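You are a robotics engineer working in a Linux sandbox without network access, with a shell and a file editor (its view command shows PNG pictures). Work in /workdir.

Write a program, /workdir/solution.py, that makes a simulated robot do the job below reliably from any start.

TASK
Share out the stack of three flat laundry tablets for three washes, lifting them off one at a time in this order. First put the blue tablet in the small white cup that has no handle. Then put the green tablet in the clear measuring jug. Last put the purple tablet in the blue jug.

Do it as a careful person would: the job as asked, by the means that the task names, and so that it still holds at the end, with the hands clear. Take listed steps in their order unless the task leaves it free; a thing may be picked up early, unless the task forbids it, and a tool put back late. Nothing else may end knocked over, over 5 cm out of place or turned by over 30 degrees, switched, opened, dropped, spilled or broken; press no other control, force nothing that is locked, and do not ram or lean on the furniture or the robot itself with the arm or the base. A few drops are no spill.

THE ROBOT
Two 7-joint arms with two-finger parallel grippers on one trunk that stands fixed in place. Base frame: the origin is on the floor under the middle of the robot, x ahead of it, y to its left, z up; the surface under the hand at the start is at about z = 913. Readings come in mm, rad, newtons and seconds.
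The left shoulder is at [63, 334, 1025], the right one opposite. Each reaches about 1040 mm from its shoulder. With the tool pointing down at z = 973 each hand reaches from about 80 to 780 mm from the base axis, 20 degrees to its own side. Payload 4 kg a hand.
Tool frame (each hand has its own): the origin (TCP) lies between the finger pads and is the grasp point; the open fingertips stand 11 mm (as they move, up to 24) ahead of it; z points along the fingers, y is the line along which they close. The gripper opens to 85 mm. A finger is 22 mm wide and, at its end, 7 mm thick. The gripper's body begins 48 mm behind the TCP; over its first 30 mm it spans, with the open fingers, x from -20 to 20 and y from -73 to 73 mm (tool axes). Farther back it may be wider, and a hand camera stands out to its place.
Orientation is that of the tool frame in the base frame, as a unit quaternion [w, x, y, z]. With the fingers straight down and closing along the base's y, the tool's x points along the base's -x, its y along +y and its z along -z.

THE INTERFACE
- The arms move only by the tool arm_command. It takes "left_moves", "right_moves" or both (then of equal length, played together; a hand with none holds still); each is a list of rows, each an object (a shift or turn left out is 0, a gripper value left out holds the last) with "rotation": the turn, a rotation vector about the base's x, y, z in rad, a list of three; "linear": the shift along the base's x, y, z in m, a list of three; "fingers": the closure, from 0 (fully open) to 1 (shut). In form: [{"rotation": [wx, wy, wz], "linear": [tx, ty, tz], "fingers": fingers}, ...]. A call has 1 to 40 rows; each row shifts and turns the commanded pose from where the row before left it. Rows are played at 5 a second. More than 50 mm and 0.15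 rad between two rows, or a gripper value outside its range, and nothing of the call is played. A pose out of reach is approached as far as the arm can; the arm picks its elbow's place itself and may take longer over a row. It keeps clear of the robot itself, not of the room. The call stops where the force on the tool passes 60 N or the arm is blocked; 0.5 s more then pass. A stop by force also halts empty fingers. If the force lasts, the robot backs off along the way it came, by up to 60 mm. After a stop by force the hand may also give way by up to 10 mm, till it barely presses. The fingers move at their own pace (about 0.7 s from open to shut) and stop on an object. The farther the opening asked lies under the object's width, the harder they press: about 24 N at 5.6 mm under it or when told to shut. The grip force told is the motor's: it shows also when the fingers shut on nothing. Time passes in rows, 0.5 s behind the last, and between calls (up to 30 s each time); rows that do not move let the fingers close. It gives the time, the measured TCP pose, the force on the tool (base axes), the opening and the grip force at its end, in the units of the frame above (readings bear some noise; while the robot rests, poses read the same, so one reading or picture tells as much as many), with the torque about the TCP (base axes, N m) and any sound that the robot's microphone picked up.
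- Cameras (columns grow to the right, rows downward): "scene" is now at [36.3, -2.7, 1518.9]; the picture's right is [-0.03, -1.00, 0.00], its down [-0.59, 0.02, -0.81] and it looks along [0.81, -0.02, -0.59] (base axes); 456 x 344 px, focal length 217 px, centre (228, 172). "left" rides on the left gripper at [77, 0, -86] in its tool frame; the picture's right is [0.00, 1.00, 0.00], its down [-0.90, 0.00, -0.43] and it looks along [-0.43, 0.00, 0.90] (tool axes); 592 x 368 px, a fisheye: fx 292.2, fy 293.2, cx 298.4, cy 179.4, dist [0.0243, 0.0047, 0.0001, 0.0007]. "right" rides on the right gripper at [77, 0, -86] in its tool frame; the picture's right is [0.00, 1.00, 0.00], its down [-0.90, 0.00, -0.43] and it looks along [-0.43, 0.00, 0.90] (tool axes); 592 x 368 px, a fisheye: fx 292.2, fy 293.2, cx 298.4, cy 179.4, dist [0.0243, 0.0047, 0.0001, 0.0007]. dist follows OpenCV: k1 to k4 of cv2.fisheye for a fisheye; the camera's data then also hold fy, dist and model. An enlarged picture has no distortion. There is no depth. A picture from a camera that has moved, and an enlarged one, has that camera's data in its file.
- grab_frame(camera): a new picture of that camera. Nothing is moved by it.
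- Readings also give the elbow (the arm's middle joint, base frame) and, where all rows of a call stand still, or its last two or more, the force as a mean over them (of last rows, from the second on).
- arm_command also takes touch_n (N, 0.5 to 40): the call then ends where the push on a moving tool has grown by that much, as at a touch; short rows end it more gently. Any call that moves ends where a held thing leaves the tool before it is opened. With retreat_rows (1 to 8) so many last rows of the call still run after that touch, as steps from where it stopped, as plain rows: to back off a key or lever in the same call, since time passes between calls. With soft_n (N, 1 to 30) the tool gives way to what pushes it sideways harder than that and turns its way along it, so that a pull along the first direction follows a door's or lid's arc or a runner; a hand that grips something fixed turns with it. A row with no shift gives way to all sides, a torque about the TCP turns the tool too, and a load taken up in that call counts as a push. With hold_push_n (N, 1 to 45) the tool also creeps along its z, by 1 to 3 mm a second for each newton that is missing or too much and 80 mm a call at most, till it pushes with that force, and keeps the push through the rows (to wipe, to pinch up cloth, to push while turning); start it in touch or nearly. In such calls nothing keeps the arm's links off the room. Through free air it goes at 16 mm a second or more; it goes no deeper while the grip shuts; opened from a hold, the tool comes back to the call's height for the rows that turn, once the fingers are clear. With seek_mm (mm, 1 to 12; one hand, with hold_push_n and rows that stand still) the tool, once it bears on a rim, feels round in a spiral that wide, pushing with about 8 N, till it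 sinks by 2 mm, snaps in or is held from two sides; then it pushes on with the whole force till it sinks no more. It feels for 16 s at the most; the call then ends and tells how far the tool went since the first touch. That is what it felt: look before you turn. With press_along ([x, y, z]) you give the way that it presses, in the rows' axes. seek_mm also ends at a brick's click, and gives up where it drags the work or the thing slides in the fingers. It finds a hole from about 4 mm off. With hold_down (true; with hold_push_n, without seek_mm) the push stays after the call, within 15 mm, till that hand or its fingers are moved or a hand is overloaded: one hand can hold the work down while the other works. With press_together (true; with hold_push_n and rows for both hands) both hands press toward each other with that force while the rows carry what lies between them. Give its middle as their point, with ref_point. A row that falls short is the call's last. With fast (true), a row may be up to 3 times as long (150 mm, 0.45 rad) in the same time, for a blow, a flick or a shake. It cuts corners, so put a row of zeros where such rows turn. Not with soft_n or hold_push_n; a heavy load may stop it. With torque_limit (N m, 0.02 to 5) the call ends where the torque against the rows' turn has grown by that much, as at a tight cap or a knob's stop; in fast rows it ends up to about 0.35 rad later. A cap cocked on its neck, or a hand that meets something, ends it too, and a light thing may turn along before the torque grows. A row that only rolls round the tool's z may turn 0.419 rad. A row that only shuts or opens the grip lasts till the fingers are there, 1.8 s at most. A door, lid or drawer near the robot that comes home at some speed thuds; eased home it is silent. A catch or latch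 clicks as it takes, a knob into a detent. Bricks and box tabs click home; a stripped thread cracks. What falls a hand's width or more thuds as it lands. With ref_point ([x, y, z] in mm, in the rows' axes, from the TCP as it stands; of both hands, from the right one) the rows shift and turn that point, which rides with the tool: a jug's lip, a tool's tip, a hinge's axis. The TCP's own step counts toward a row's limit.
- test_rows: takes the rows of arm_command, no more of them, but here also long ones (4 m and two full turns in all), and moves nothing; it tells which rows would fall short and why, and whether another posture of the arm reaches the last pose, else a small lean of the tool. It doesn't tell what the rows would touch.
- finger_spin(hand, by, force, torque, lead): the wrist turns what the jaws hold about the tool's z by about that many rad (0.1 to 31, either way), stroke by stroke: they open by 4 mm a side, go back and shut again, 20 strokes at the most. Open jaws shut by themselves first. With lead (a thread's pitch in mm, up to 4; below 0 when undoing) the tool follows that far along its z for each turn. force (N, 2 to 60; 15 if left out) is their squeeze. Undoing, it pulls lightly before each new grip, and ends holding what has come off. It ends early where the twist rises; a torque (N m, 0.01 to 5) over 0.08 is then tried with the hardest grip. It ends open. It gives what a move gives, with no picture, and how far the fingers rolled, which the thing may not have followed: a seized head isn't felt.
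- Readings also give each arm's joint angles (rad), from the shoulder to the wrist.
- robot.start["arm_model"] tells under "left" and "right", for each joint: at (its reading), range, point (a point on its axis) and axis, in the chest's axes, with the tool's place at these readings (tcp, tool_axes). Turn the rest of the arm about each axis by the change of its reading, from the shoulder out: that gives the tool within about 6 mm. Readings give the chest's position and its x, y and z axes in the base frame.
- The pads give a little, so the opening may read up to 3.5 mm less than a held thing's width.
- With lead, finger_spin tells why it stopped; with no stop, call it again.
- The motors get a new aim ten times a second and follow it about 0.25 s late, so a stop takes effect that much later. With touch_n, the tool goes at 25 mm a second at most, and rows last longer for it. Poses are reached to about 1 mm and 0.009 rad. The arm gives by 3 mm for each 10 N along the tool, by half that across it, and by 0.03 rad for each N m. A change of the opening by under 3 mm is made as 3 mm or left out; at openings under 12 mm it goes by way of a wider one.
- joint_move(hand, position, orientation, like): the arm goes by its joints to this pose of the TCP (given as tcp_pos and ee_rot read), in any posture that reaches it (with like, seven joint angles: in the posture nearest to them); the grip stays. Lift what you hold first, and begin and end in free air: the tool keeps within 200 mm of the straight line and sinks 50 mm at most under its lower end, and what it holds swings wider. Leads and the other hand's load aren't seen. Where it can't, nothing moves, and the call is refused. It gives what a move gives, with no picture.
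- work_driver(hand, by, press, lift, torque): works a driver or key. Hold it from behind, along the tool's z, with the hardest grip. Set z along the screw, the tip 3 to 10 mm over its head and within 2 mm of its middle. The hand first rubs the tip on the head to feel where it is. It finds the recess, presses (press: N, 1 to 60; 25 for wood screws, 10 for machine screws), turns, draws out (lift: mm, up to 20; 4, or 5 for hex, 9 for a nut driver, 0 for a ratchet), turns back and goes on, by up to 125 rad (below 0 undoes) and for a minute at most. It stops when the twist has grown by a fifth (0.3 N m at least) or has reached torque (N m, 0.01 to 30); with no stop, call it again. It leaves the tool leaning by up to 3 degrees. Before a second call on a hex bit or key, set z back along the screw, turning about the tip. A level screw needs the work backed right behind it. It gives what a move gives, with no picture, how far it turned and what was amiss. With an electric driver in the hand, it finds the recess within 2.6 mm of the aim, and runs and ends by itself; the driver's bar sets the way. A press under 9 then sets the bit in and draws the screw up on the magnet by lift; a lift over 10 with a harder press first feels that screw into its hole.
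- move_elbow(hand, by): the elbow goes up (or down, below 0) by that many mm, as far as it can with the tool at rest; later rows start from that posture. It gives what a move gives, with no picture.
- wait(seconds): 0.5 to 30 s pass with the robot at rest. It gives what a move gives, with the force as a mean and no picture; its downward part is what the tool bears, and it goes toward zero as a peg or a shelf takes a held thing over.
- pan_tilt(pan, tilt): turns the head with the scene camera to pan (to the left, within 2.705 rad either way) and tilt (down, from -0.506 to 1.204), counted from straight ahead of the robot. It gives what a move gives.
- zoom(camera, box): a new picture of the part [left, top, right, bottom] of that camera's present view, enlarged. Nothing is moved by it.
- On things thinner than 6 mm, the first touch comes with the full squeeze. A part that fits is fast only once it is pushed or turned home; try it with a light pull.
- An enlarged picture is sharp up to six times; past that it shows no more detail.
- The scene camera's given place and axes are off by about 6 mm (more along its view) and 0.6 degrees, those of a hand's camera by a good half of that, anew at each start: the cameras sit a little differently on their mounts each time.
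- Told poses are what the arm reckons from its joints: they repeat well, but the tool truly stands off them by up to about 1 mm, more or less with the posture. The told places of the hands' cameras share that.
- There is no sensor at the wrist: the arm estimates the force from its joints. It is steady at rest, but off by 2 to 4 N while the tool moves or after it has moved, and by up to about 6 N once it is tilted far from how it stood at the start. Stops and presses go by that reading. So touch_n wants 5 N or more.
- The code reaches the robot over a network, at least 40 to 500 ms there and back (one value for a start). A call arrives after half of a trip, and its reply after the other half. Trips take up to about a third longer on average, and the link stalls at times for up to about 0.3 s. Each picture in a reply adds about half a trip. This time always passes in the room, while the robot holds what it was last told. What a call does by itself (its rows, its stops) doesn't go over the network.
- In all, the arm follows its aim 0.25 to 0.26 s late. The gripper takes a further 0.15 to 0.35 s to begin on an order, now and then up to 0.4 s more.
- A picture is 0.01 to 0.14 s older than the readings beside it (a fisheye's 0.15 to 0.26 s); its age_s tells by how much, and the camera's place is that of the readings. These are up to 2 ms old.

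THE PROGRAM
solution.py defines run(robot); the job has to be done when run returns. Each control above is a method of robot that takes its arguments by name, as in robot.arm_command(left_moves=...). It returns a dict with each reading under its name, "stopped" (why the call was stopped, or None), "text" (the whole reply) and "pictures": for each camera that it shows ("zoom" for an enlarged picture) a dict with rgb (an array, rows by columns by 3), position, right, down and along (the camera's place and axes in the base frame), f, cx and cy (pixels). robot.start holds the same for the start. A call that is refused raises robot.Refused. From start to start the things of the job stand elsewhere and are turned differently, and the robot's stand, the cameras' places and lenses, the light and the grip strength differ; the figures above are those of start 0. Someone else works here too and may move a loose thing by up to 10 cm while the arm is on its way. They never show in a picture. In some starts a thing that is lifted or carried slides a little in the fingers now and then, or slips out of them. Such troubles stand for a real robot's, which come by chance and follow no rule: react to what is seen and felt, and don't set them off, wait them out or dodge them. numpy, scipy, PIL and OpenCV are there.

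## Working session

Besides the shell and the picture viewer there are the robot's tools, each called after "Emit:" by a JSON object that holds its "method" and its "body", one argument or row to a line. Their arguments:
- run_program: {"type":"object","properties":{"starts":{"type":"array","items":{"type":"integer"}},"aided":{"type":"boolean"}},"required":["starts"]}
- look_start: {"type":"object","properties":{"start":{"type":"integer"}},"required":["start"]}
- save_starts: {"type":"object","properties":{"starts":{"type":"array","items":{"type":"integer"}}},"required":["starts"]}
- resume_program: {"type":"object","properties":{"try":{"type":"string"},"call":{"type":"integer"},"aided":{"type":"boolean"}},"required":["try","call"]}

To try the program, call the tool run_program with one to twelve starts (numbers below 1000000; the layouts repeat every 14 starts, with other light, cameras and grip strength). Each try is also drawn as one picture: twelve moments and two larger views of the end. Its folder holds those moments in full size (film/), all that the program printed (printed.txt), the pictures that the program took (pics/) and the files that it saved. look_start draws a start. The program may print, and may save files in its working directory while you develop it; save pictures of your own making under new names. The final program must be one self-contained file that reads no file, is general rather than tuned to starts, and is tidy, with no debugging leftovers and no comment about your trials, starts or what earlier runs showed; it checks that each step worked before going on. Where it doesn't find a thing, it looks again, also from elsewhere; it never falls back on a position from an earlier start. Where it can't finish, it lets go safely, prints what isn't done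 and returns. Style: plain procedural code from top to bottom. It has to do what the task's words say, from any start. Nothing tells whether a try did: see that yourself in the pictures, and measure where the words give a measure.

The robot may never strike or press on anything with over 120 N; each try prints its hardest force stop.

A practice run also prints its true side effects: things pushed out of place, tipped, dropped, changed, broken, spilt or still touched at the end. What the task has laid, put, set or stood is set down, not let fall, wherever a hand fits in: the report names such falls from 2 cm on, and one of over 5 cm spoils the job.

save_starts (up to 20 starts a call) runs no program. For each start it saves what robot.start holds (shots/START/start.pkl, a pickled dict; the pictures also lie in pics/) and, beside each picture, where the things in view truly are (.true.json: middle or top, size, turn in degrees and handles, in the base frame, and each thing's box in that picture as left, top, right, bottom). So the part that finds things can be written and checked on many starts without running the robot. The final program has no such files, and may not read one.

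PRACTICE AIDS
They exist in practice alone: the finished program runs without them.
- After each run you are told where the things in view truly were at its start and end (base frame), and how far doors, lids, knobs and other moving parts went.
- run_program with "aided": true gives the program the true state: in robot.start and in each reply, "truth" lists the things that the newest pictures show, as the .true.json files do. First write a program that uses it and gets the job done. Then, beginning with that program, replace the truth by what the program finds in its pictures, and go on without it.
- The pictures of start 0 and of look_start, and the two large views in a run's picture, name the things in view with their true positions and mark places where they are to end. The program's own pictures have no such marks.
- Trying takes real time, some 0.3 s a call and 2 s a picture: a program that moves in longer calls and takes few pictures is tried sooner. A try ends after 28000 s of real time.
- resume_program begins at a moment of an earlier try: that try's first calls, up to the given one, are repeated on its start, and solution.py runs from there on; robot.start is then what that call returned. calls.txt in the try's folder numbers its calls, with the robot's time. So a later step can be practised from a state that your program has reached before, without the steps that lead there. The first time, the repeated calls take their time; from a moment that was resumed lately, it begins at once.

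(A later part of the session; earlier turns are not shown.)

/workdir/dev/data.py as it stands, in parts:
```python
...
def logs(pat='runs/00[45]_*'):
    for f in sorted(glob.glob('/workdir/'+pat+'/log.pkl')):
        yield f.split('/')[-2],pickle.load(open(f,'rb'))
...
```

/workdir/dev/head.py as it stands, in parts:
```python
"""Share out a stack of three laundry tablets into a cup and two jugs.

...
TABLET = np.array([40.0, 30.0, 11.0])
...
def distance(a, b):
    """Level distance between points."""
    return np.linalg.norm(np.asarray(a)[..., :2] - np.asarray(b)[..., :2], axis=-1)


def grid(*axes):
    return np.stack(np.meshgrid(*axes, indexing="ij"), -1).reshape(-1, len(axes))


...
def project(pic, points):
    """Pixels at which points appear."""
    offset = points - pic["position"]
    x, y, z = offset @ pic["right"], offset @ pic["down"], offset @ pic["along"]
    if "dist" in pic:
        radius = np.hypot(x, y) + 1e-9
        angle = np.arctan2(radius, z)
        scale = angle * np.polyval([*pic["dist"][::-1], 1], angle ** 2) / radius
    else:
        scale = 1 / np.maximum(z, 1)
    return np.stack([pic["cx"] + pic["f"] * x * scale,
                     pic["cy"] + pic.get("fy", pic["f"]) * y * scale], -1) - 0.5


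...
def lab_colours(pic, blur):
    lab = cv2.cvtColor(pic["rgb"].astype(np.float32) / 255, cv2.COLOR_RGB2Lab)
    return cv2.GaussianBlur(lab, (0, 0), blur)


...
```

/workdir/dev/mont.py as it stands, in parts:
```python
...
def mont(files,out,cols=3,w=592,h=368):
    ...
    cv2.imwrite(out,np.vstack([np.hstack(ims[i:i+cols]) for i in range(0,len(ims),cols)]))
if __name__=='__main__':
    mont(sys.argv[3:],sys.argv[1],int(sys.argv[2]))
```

```bash
cd /workdir; cat > dev/show.py <<'E'
import sys,pickle; sys.path.insert(0,'/workdir/dev')
from head import *; from mont import mont
def draw(e,crop=None,size=440):
    pic=e['pic']; im=pic['rgb'][...,::-1].copy(); o=np.zeros(2); 
    if crop and e.get('fits'):
        c=project(pic,e['fits'][0][2]['centre']); w=int(crop*pic['f']/np.linalg.norm(e['fits'][0][2]['centre']-pic['position'])); c=c.astype(int); o=c-w
        im=cv2.copyMakeBorder(im,2*w,2*w,2*w,2*w,0)[max(0,c[1]+w):c[1]+3*w,max(0,c[0]+w):c[0]+3*w]
    s=size/max(im.shape[:2]); im=cv2.resize(im,None,fx=s,fy=s,interpolation=cv2.INTER_CUBIC if s>1 else cv2.INTER_AREA)
    txt='%d'%e['call']
    for face,spot,f in e.get('fits',[]):
        P=((project(pic,f['centre']+(grid([-1,1],[-1,1],[-1,1])*TABLET/2)@f['axes'].T)-o+.5)*s).astype(int)
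        for a in range(8):
            for b in (1,2,4):
                if a&b==0: cv2.line(im,tuple(P[a]),tuple(P[a|b]),(0,0,255),1)
        txt+=' %s %.2f z%.0f t%.0f'%(face,f['quality'],f['centre'][2],np.degrees(np.arccos(min(1,f['axes'][2,2]))))
    cv2.putText(im,txt,(4,18),0,.55,(0,255,255),2); return im
if __name__=='__main__':
    ims=[]
    for a in sys.argv[1:]:
        d,calls=a.split(':'); L=pickle.load(open('/workdir/runs/'+d+'/log.pkl','rb'))
        for c in calls.split(','):
            lo,hi=(map(int,c.split('-')) if '-' in c else (int(c),int(c)))
            for e in L:
                if lo<=e['call']<=hi: ims.append(draw(e,60)); print(e['call'],[(t['centre'],t['yaw'],t['tilt']) for t in e['truth'] or [] if t['name']=='laundry tablet'],[(f['centre'].round(1).tolist(),f['axes'][2].round(2).tolist()) for _,_,f in e.get('fits',[])])
    mont(ims,'/workdir/view/a.png',4,440,440)
E
python3 dev/show.py 010_start315:178,182-187,384-388 010_start310:199,202-207; grep -n "^18[3-9] \|^38[5-9] " runs/010_start315/trace.txt | grep move | cut -c1-200;  grep "^20[3-9] " runs/010_start310/trace.txt | grep move | cut -c1-200
```

```text
178 [([677.0, 96.0, 922.0], 38.0, 0), ([496.0, 50.0, 924.0], -178.0, 23), ([480.0, 20.0, 918.0], 180.0, 0)] [([493.4, 50.7, 923.3], [-0.0, 0.34, 0.94])]
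182 [([677.0, 96.0, 922.0], 38.0, 0), ([496.0, 50.0, 924.0], -178.0, 23), ([480.0, 20.0, 918.0], 180.0, 0)] [([495.1, 49.0, 918.5], [0.0, 0.0, 1.0])]
184 [([677.0, 96.0, 922.0], 38.0, 0), ([496.0, 50.0, 924.0], -178.0, 23), ([480.0, 20.0, 918.0], 180.0, 0)] [([496.1, 53.5, 929.5], [0.0, 0.0, 1.0])]
186 [([677.0, 96.0, 922.0], 38.0, 0), ([496.0, 50.0, 924.0], -178.0, 23), ([480.0, 20.0, 918.0], 180.0, 0)] [([495.7, 48.8, 923.3], [0.0, 0.34, 0.94])]
384 [([677.0, 96.0, 922.0], 38.0, 0), ([496.0, 50.0, 924.0], -178.0, 23), ([480.0, 20.0, 918.0], 180.0, 0)] [([494.9, 49.2, 918.5], [0.0, 0.0, 1.0])]
386 [([677.0, 96.0, 922.0], 38.0, 0), ([496.0, 50.0, 924.0], -178.0, 23), ([480.0, 20.0, 918.0], 180.0, 0)] [([495.8, 48.6, 923.3], [-0.0, 0.34, 0.94])]
388 [([677.0, 96.0, 922.0], 38.0, 0), ([496.0, 50.0, 924.0], -178.0, 23), ([480.0, 20.0, 918.0], 180.0, 0)] [([495.7, 48.2, 923.3], [0.0, 0.34, 0.94])]
199 [([566.0, 151.0, 922.0], 84.0, 0), ([521.0, -112.0, 928.0], -15.0, 90)] [([522.2, -115.0, 933.0], [-1.0, 0.0, 0.0])]
202 [([566.0, 151.0, 922.0], 84.0, 0), ([521.0, -112.0, 928.0], -15.0, 90)] [([518.6, -109.2, 933.0], [-1.0, 0.0, 0.0])]
204 [([566.0, 151.0, 922.0], 84.0, 0), ([521.0, -112.0, 928.0], -15.0, 90)] [([518.0, -108.5, 933.0], [-1.0, 0.0, 0.0])]
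206 [([566.0, 151.0, 922.0], 84.0, 0), ([521.0, -112.0, 928.0], -15.0, 90)] [([517.6, -99.7, 933.0], [-1.0, -0.0, 0.0])]
427:183 move(right,[495.1, 49.0, 950.5],-1.53,[0.0, -0.0],30,None) -> True gap 54.8 stop None at [495.4, 49.0, 951.1] elbow [216.0, -85.9, 1331.0]
430:185 move(right,[496.1, 53.5, 926.5],-1.53,[0.0, -0.0],5,None) -> True gap 54.8 stop None at [496.0, 53.5, 925.9] elbow [219.0, -80.9, 1323.8]
434:187 move(right,[496.0, 53.4, 955.9],-1.53,[-0.0, 0.01],10,None) -> True gap 54.8 stop None at [496.3, 53.3, 956.8] elbow [217.8, -89.1, 1331.1]
435:188 move(right,[496.3, 52.6, 1085.0],-1.53,[-0.0, 0.01],30,None) -> True gap 54.8 stop None at [496.0, 53.1, 1083.8] elbow [236.9, -107.9, 1335.1]
436:189 move(right,[451.3, 13.1, 1230.0],-1.53,[-0.0, 0.01],40,None) -> True gap 54.8 stop None at [450.2, 13.0, 1230.7] elbow [186.0, -164.8, 1391.0]
911:385 move(right,[494.9, 49.2, 950.5],-1.53,[0.0, -0.0],30,None) -> True gap 54.8 stop None at [494.4, 49.2, 950.9] elbow [206.9, -70.9, 1323.0]
914:387 move(right,[495.8, 48.6, 920.3],-1.53,[0.0, -0.0],5,None) -> True gap 54.8 stop None at [496.8, 48.5, 920.1] elbow [210.9, -67.2, 1316.9]
203 move(right,[518.6, -109.2, 965.0],-0.36,[0.0, -0.0],30,None) -> True gap 27.1 stop None at [518.1, -108.9, 965.1] elbow [236.1, -217.0, 1389.9]
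205 move(right,[518.0, -108.5, 930.0],-0.36,[0.0, -0.0],5,None) -> True gap 27.1 stop None at [518.9, -108.6, 930.2] elbow [246.1, -212.0, 1382.9]
207 move(right,[518.8, -108.6, 960.2],-0.36,[0.0, 0.0],10,None) -> True gap 27.1 stop None at [518.2, -108.6, 960.4] elbow [238.1, -216.1, 1389.0]
208 move(right,[517.6, -107.7, 1085.0],-0.36,[0.0, -0.01],30,None) -> True gap 27.1 stop None at [518.1, -107.5, 1084.9] elbow [227.1, -226.1, 1397.0]
209 move(right,[464.4, -134.2, 1230.0],-0.36,[0.0, -0.01],40,None) -> False gap 27.1 stop None at [466.9, -133.3, 1221.8] elbow [218.0, -259.1, 1409.1]
```

View /workdir/view/a.png

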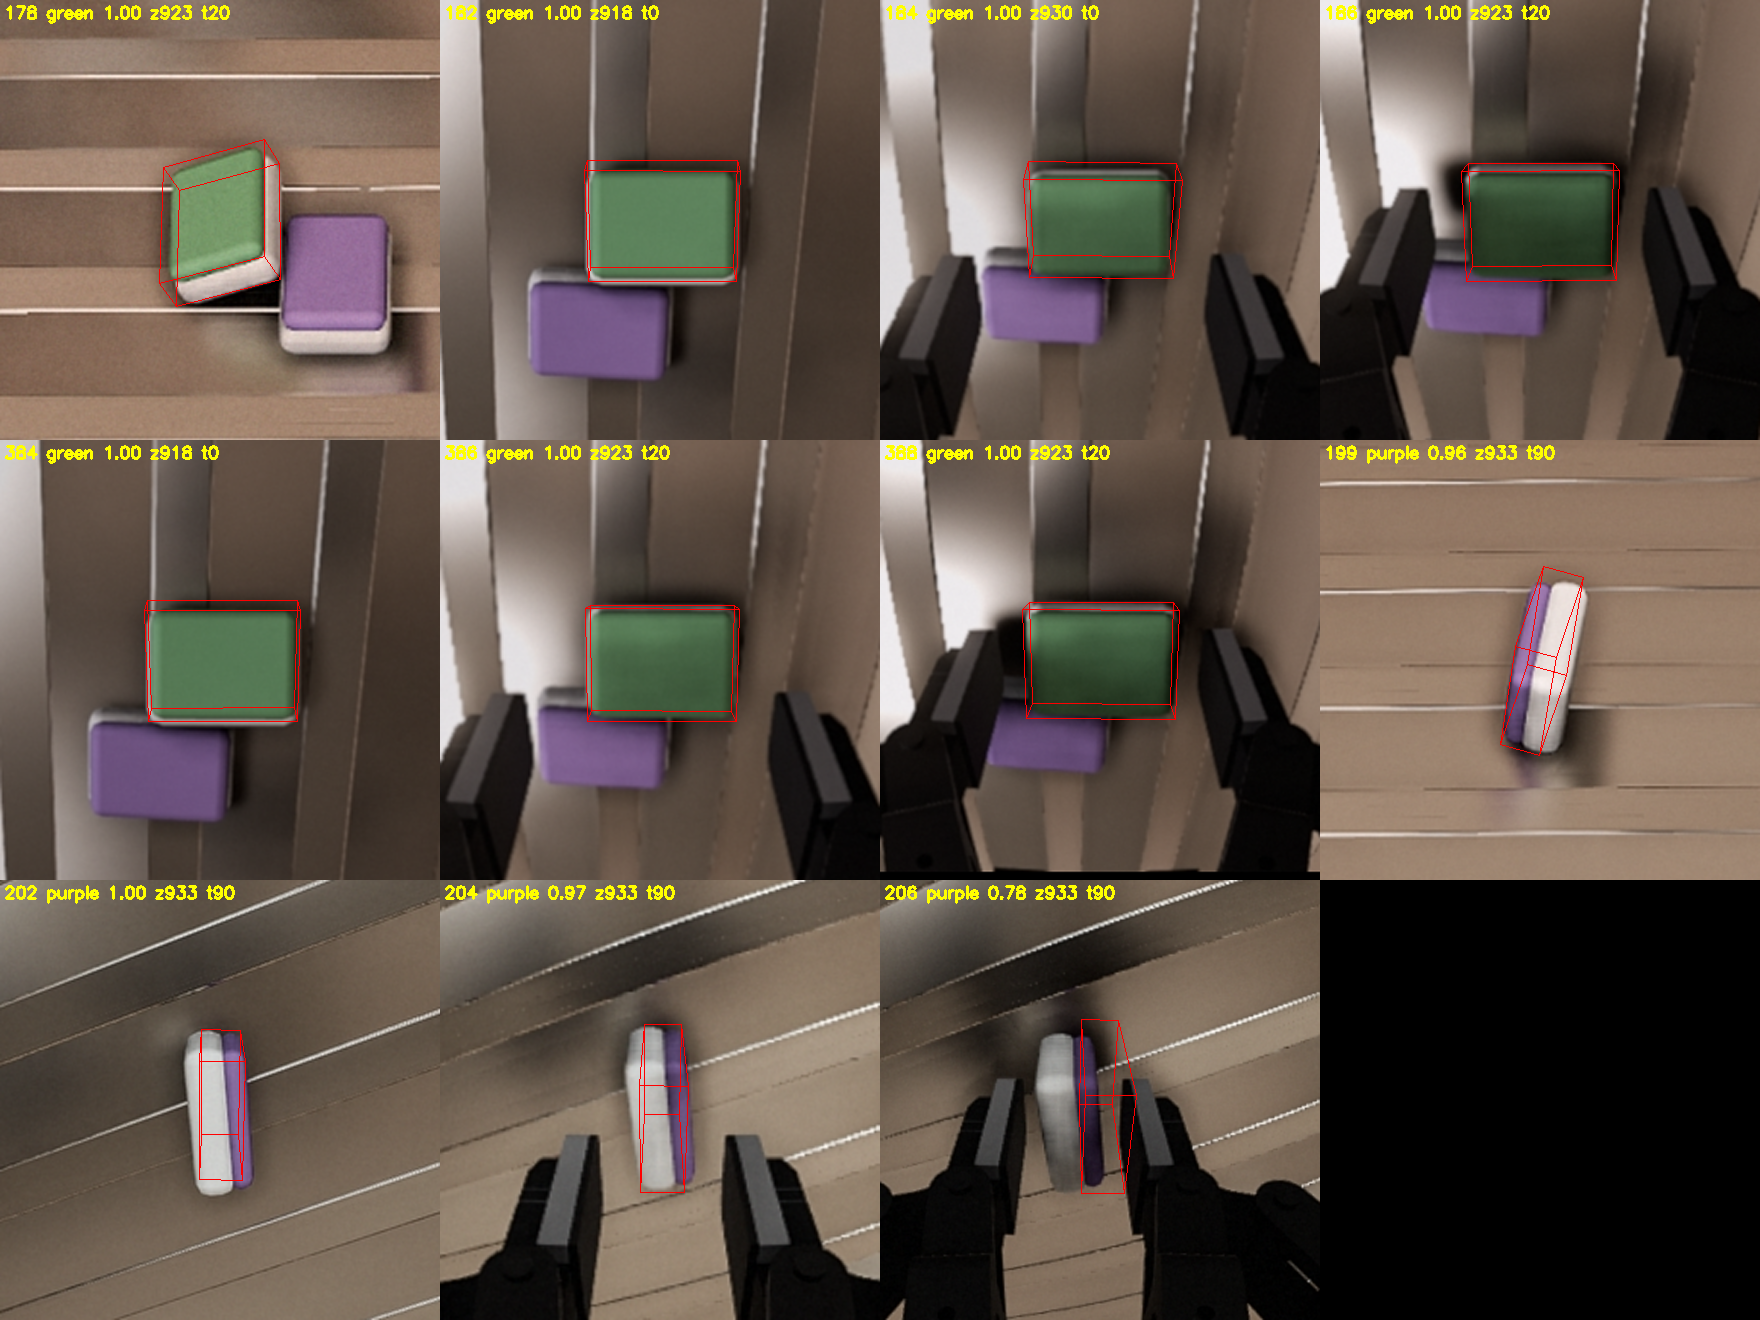

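```bash
cd /workdir; cat > dev/tops.py <<'E'
import sys,pickle,glob,re; sys.path.insert(0,'/workdir/dev')
from show import *
ims=[]
for d in sorted(sum((glob.glob('/workdir/runs/'+a) for a in sys.argv[2:]),[])):
    L=pickle.load(open(d+'/log.pkl','rb')); last=None
    for l in open(d+'/trace.txt'):
        m=re.match(r'\d+ look\((left|right)\) -> pic(\d+)',l)
        if m: last=int(m.group(2))
        m=re.match(r'\d+ seen_inside\((\w+),(.*)\) -> (\w+)',l)
        if m and (m.group(1) in sys.argv[1] or ('F' in sys.argv[1] and m.group(3)=='False')):
            e=L[last]; v=e['vessels'][m.group(2)]['place']; T=[t for t in e['truth'] or [] if t['name']=='laundry tablet' and distance(t['centre'],v)<45]
            if e['truth'] and not T: continue
            z=[x for x in L[last+1:last+3] if x.get('fits') and 'dist' not in x['pic'] and x['call']<=int(l.split()[0]) and distance(x['fits'][0][1],v)<45]
            e2=z[0] if z else dict(e,fits=[('none',0,dict(centre=np.append(v,920),axes=np.eye(3),quality=0))])
            e2=dict(e2,pic=dict(e2['pic'],rgb=(255*(e2['pic']['rgb']/255)**0.6).astype(np.uint8)))
            im=draw(e2,55,300); cv2.putText(im,'%s %s %s'%(d[-3:],m.group(3),[t['tilt'] for t in T]),(4,290),0,.55,(0,255,0),2); ims.append(im)
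            lab=lab_colours(e2['pic'],1); c=project(e2['pic'],e2['fits'][0][2]['centre']+[0,0,4]).astype(int); print(d[-3:],m.group(3),lab[c[1],c[0]].round(),end='; ')
mont(ims[:30],'/workdir/view/a.png',6,300,300)
E
python3 dev/tops.py blue,green,purple '009_*' '010_*'
```

```text
300 True [ 20.   1. -17.]; 300 True [ 75. -22.  12.]; 300 True [ 58.  15. -20.]; 301 False [ 13.   5. -16.]; 301 True [ 65. -19.  12.]; 301 True [ 55.  16. -20.]; 310 False [ 12.   2. -13.]; 310 True [ 63. -18.  16.]; 310 True [69.  1.  4.]; 311 False [32. -0.  2.]; 311 True [ 65. -20.  14.]; 311 True [ 73.  16. -19.]; 312 False [ 14.   1. -11.]; 312 True [ 69. -19.  18.]; 312 True [ 50.  16. -13.]; 313 False [ 16.   2. -15.]; 313 True [ 60. -17.  16.]; 313 True [83.  0.  4.]; 314 True [ 25.  -0. -14.]; 314 True [53. -3.  2.]; 314 True [ 56.  15. -16.]; 315 False [ 14.   3. -15.]; 315 True [55.  1.  5.]; 315 True [ 46.  16. -15.]; 
```

View /workdir/view/a.png

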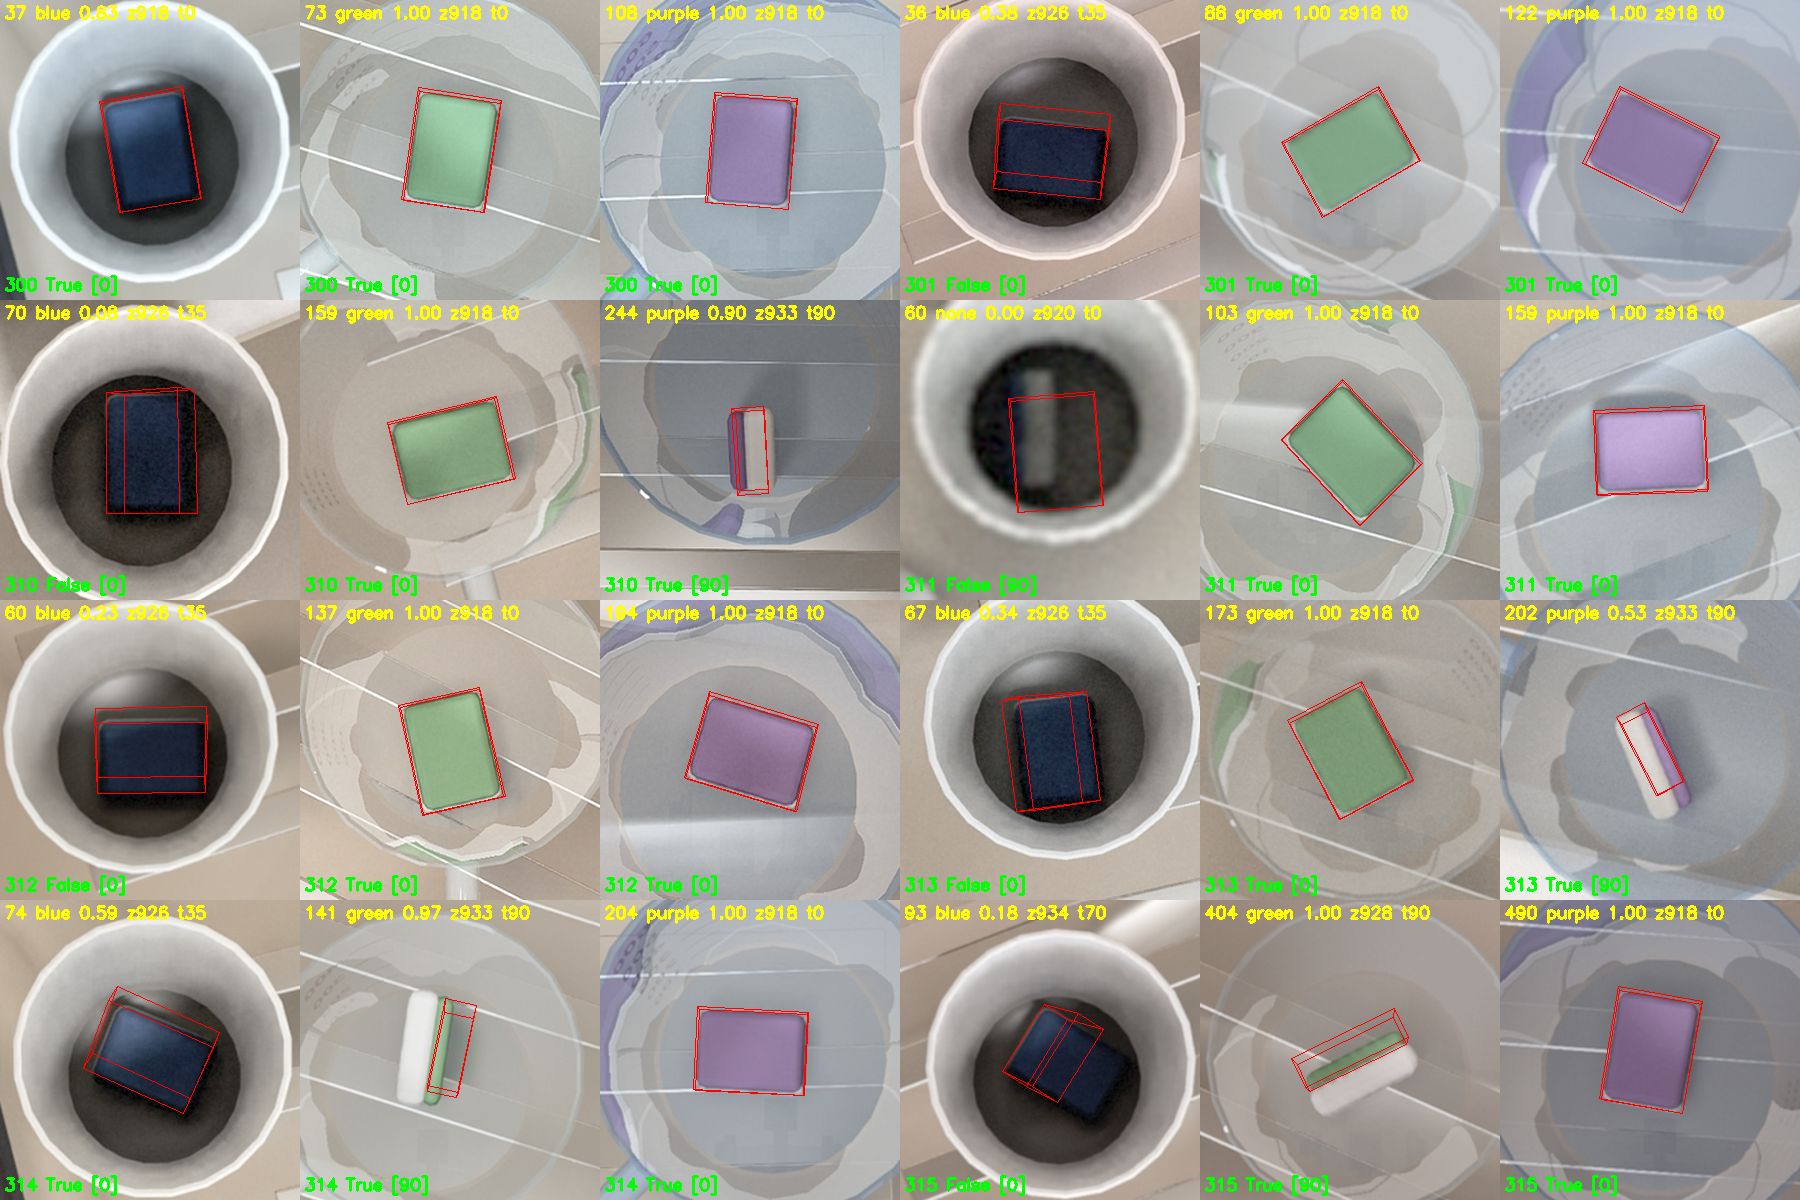

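```bash
cd /workdir && cat dev/build.sh && cat dev/head.py
```

```text
#!/bin/bash
cd /workdir
if [ "$1" = final ]; then cat dev/head.py dev/tail.py > solution.py; else (cat dev/head.py dev/tail.py; sed "s/__MODE__/$1/" dev/harness.py) > solution.py; fi
python3 -c "import solution" && wc -l solution.py
"""Share out a stack of three laundry tablets into a cup and two jugs.

Lengths are in mm and angles in rad, in the robot's base frame. Things are found by
laying their known shapes over the pictures: roughly with the head camera, then exactly
with the camera of the hand that works on them.
"""
from types import SimpleNamespace

import cv2
import numpy as np
from scipy import ndimage
from scipy.spatial.transform import Rotation

STEPS = [("blue", "white cup"), ("green", "clear jug"), ("purple", "blue jug")]
TRIES = 8

COUNTER = 913.0
CARRY_LEVEL = COUNTER + 172                 # fingertips above the vessels and the taps
HIGH_LEVEL = COUNTER + 317                  # fingertips above all that stands on the counter
WORK_AREA = np.array([[290.0, -600.0], [920.0, 600.0]])

# Radius at the rim, radius at the foot, height and how far the handle stands out.
VESSELS = {"white cup": (37.0, 33.5, 118.0, 0.0),
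           "clear jug": (44.0, 38.0, 110.0, 42.0),
           "blue jug": (49.3, 42.5, 120.0, 42.0)}

# A tablet is a coloured layer on a white one. Its z axis points out of the face in view.
TABLET = np.array([40.0, 30.0, 11.0])
HUES = {"blue": 272, "green": 141, "purple": 313}
# Ways to rest, as roll, pitch and tablets beneath: flat, leaning or on an edge.
RESTS = np.array([[0, 0, level] for level in range(3)]
                 + [[*tilt, 0] for angle in np.radians([20, 35, 50, 70, 90])
                    for tilt in ((angle, 0), (0, angle))])

SIDE = {"left": 1, "right": -1}
FULL_GAP = 85.3
FINGERTIP = 23.5                            # ahead of the TCP, closed on a tablet
WRIST = 333.0                               # behind the fingertips
REACH = 712.0                               # from the shoulder to the wrist
CAMERA = np.array([77.0, 0.0, -110.0])      # from the fingertips, in tool axes
PLAY = 16.0                                 # how much wider than a tablet the fingers open
SQUEEZE = 5.0                               # how much narrower they are told to close
# One half of the hand as boxes: x, y and the distance behind the fingertips, from and to.
# The y of a finger's boxes counts from its pad.
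FINGER_BOXES = [(-11, 11, 0, 7, 0, 40), (-8, 8, 7, 14, 6, 46), (-15, 15, 0, 32, 46, 70)]
BODY_BOXES = [(-19, 19, 0, 70, 70, 110), (-54, 43, 0, 43, 100, 160),
              (62, 97, 0, 14, 106, 142), (37, 80, 0, 46, 160, 197)]


class Unfinished(Exception):
    """The job cannot be carried on; the message says why."""


# ---------------------------------------------------------------- geometry and search

def heading(angle):
    return np.stack([np.cos(angle), np.sin(angle)], -1)


def distance(a, b):
    """Level distance between points."""
    return np.linalg.norm(np.asarray(a)[..., :2] - np.asarray(b)[..., :2], axis=-1)


def grid(*axes):
    return np.stack(np.meshgrid(*axes, indexing="ij"), -1).reshape(-1, len(axes))


def patch(area, step):
    """Points that cover a rectangle given by two corners, in rows and columns."""
    xs, ys = (np.arange(low, high + step / 2, step) for low, high in np.transpose(area))
    return grid(xs, ys).reshape(len(xs), len(ys), 2)


def square(point, half):
    return np.asarray(point)[:2] + [[-half], [half]]


def peaks(points, scores, spacing, least, count):
    """The best points of a patch that are also the best within some cells of themselves."""
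    found = (scores == ndimage.maximum_filter(scores, 2 * spacing + 1)) & (scores > least)
    return points[found][np.argsort(-scores[found])[:count]]


def climb(score, starts, step):
    """From the best of some parameter sets, go uphill in ever smaller steps."""
    best = starts[np.argmax(score(starts))]
    moves = grid(*[[0, -size, size] if size else [0.0] for size in step])
    for scale in (1, 0.5, 0.25, 0.125):
        for _ in range(10):
            scores = score(best + scale * moves)
            best = best + scale * moves[np.argmax(scores)]
            if np.argmax(scores) == 0:
                break
    return best, scores.max()


# ---------------------------------------------------------------- pictures

def project(pic, points):
    """Pixels at which points appear."""
    offset = points - pic["position"]
    x, y, z = offset @ pic["right"], offset @ pic["down"], offset @ pic["along"]
    if "dist" in pic:
        radius = np.hypot(x, y) + 1e-9
        angle = np.arctan2(radius, z)
        scale = angle * np.polyval([*pic["dist"][::-1], 1], angle ** 2) / radius
    else:
        scale = 1 / np.maximum(z, 1)
    return np.stack([pic["cx"] + pic["f"] * x * scale,
                     pic["cy"] + pic.get("fy", pic["f"]) * y * scale], -1) - 0.5


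def sample(image, pixels, outside=0.0):
    return ndimage.map_coordinates(image, [pixels[..., 1], pixels[..., 0]], order=1, cval=outside)


def lab_colours(pic, blur):
    lab = cv2.cvtColor(pic["rgb"].astype(np.float32) / 255, cv2.COLOR_RGB2Lab)
    return cv2.GaussianBlur(lab, (0, 0), blur)


def likeness(pic, colour):
    """How well each pixel suits a colour; white is told only against its surroundings."""
    light, a, b = cv2.split(lab_colours(pic, 0.7))
    chroma = np.hypot(a, b)
    if colour == "white":
        return 1.5 * np.log(light + 10) - 2 * chroma / (light + 10)
    off_hue = abs((np.degrees(np.arctan2(b, a)) - HUES[colour] + 180) % 360 - 180)
    vivid = (chroma - 2 - 0.07 * light) / (4 + 0.1 * light)
    return np.clip(vivid, 0, 1) * np.clip((25 - off_hue) / 8, 0, 1)


def edge_field(pic, blur, damping):
    """Edges as complex numbers of twice their direction; full damping caps them at one."""
    lab = lab_colours(pic, blur) * np.float32([1, 2, 2])
    slope = cv2.Sobel(lab, -1, 1, 0) + 1j * cv2.Sobel(lab, -1, 0, 1)
    energy = (abs(slope) ** 2).sum(2)
    grain = 6 * np.median(energy) + 1e-3
    return (slope ** 2).sum(2) / grain / (1 + energy / grain) ** damping


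def edge_support(pic, field, points, tangents):
    """How clearly the picture has an edge at each point that runs along its tangent."""
    pixels = project(pic, points)
    along = (project(pic, points + 0.5 * tangents) - pixels) @ [1, 1j]
    return -(sample(field, pixels) * along.conj() ** 2).real / (abs(along) ** 2 + 1e-12)


def lines(ends, count):
    """Points and tangents along straight lines, each given by its two ends."""
    span = ends[..., 1, :] - ends[..., 0, :]
    points = ends[..., :1, :] + np.linspace(0, 1, count)[:, None] * span[..., None, :]
    tangents = np.repeat(span / np.linalg.norm(span, axis=-1, keepdims=True), count, -2)
    return points.reshape(tangents.shape), tangents


def mount_error(pic, tcp, axes, gap):
    """How far a hand camera sits off its told place, in tool axes, from its own fingers."""
    y = gap / 2
    z = np.sqrt(57.5 ** 2 - (y - 5.7) ** 2) - 33.2
    pad = np.array([[[-8, y, z], [7, y, z]],
                    [[-11, y, z - 4], [-11, y, z - 20]],
                    [[-11, y, z - 20], [-11, y, z - 35]],
                    [[10.6, y + 1, z - 1.5], [10.6, y + 6, z - 1.5]],
                    [[11, y + 1.3, z - 4], [11, y + 1.3, z - 35]]])
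    points, tangents = lines(tcp + np.concatenate([pad, pad * [1, -1, 1]]) @ axes.T, 8)

    def score(field):
        return lambda errors: edge_support(
            pic, field, points - (errors @ axes.T)[:, None], tangents).mean(1)

    span = np.arange(-10.0, 11)
    rough, _ = climb(score(edge_field(pic, 1.2, 0.75)), grid(span, span, span[::2]), [0, 0, 0])
    return climb(score(edge_field(pic, 0.8, 0.6)), rough[None], [1, 1, 1])


# ---------------------------------------------------------------- vessels in a picture

def vessel_score(pic, field, name, places):
    """Edge support for the rim, the near foot and the sides of a vessel at each place."""
    rim, foot, height, _ = VESSELS[name]
    taper = (rim - foot) / height
    to_eye = (pic["position"][:2] - places) @ [1, 1j]
    width = foot + taper * (pic["position"][2] - COUNTER)
    flank = np.arccos(np.minimum(width / (abs(to_eye) + 1e-9), 1))[:, None]
    angle = (np.angle(to_eye)[:, None] + np.r_[np.arange(32) * np.pi / 16, np.zeros(26)]
             + flank * np.r_[np.zeros(32), np.linspace(-0.9, 0.9, 10), np.repeat([1, -1], 8)])
    rise = height * np.r_[np.ones(32), np.zeros(10), np.tile(np.linspace(0.08, 0.92, 8), 2)]
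    flat = np.zeros_like(angle)
    points = np.dstack([places[:, None] + (foot + taper * rise)[:, None] * heading(angle),
                        flat + COUNTER + rise])
    tangents = np.dstack([heading(angle + np.pi / 2), flat])
    tangents[:, 42:] = np.dstack([taper * heading(angle), flat + 1])[:, 42:]
    return edge_support(pic, field, points, tangents).mean(1)


def fit_vessel(pic, name, places):
    """The place of a vessel's axis, sought among the given ones, and how well it fits."""
    rough, fine = edge_field(pic, 2.0, 1), edge_field(pic, 0.9, 1)
    starts = places[np.argsort(-vessel_score(pic, rough, name, places))[:60]]
    return climb(lambda at: vessel_score(pic, fine, name, at), starts, [1.5, 1.5])


def handle_direction(pic, name, place):
    """The level direction in which a jug's handle stands out."""
    rim, _, height, out = VESSELS[name]
    directions = heading(np.radians(np.arange(0, 360, 3)))
    bars = np.array([[[rim + 6, height - 17], [rim + out - 12, height - 17]],
                     [[rim + out - 6, height - 28], [rim + out - 10, 34]]])
    ends = np.concatenate([place + bars[..., :1] * directions[:, None, None],
                           np.tile(COUNTER + bars[..., 1:], (len(directions), 1, 1, 1))], -1)
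    points, tangents = lines(ends, 8)
    aside = np.cross(tangents, points - pic["position"])
    aside *= 4 / np.linalg.norm(aside, axis=-1, keepdims=True)
    field = edge_field(pic, 1.0, 0.8)
    support = sum(edge_support(pic, field, points + sign * aside, tangents) for sign in (1, -1))
    return directions[np.argmax(support.mean(1))]


def vessel_spots(pic):
    """Places in the work area where something like a vessel stands."""
    places = patch(WORK_AREA, 5)
    field = edge_field(pic, 1.5, 1)
    scores = np.max([[vessel_score(pic, field, name, row) for row in places]
                     for name in VESSELS], 0)
    return peaks(places, scores, 10, 0.25, 5)


# ---------------------------------------------------------------- tablets in a picture

def tablet_frames(poses):
    """Centres and axes of tablets with poses x, y, yaw, roll, pitch, tablets beneath."""
    axes = Rotation.from_euler("ZYX", poses[:, [2, 4, 3]]).as_matrix()
    height = COUNTER + TABLET[2] * poses[:, 5] + abs(axes[:, 2]) @ TABLET / 2
    return np.c_[poses[:, :2], height], axes


def face_match(pic, like, field, face, poses):
    """For each pose, how evenly the layer in view stands out, and how sharp its outline is."""
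    half, rise = ([19.2, 14.2, 2.0], 2.0) if face == "white" else ([19.1, 14.1, 1.0], 4.0)
    edges = np.array([np.roll(point, axis) for axis, count in enumerate((7, 5))
                      for point in grid(np.linspace(-0.75, 0.75, count), [-1, 1], [-1, 1])])
    normals = np.trunc(edges)
    centres, axes = tablet_frames(poses)
    centres, to_base = centres + rise * axes[:, :, 2], axes.transpose(0, 2, 1)
    eye = (pic["position"] - centres)[:, None] @ axes
    on_outline = (normals * eye > half).sum(2) == 1

    def mean(values):
        return np.average(values, 1, on_outline)[:, None]

    def spread(values):
        return np.sqrt(mean((values - mean(values)) ** 2))

    spokes, tangents = (edges * half) @ to_base, (1 - abs(normals)) @ to_base
    points = centres[:, None] + spokes
    outward = np.cross(tangents, points - pic["position"])
    outward *= (np.sign((outward * spokes).sum(2)) / np.linalg.norm(outward, axis=2))[..., None]
    inner, deep, outer = (sample(like, project(pic, at)) for at in (
        points - 0.2 * spokes, points - 0.6 * spokes, points + 3 * outward))
    contrast = np.clip(np.minimum(inner, deep) - outer, -1, 1)
    quality = mean(contrast) - spread(contrast) / 2 - spread(inner - deep)
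    return quality[:, 0], mean(edge_support(pic, field, points, tangents))[:, 0]


def fit_tablet(pic, face, spot):
    """The tablet that best explains a face of some colour seen in line with a spot."""
    like, field = likeness(pic, face), edge_field(pic, 0.8, 0.6)

    def score(poses):
        quality, sharpness = face_match(pic, like, field, face, poses)
        lies_flat = ~poses[:, 3:5].any(1)
        return quality + 0.5 * np.log1p(np.maximum(sharpness, 0)) + 0.1 * lies_flat

    sight = spot - pic["position"]
    shifts = grid([-3, 0, 3], [-3, 0, 3], np.radians(np.arange(0, 360, 12)))
    fits = []
    for rest in RESTS:
        poses = np.c_[shifts, np.tile(rest, (len(shifts), 1))]
        centres, axes = tablet_frames(poses)
        faces = centres + 3 * axes[:, :, 2]
        seen = spot + sight * (faces[:, 2:] - spot[2]) / sight[2]
        poses[:, :2] += (seen - 3 * axes[:, :, 2])[:, :2]
        fits.append(climb(score, poses, [1, 1, 0.06, 0, 0, 0]))
    pose = max(fits, key=lambda fit: fit[1])[0][None]
    (centre,), (axes,) = tablet_frames(pose)
    (quality,), (sharpness,) = face_match(pic, like, field, face, pose)
    return SimpleNamespace(face=face, centre=centre, axes=axes,
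                           quality=quality * min(sharpness / 2.5, 1) if sharpness > 0 else 0)


def tablet_spots(pic, face, area):
    """Points just above the counter in line with patches of a colour and a tablet's size."""
    places = patch(area + [[-40], [40]], 2)
    points = np.dstack([places, np.full(places.shape[:2], COUNTER + TABLET[2])])
    like = likeness(pic, face)
    plan = sample(like, project(pic, points), np.median(like))
    ring = cv2.circle(np.zeros((37, 37), np.uint8), (18, 18), 17, 1)
    scores = (cv2.GaussianBlur(plan, (0, 0), 4)
              - ndimage.percentile_filter(plan, 75, footprint=ring))
    least = 0.35 if face == "white" else 0.12
    return peaks(points[20:-20, 20:-20], scores[20:-20, 20:-20], 10, least, 6)
```

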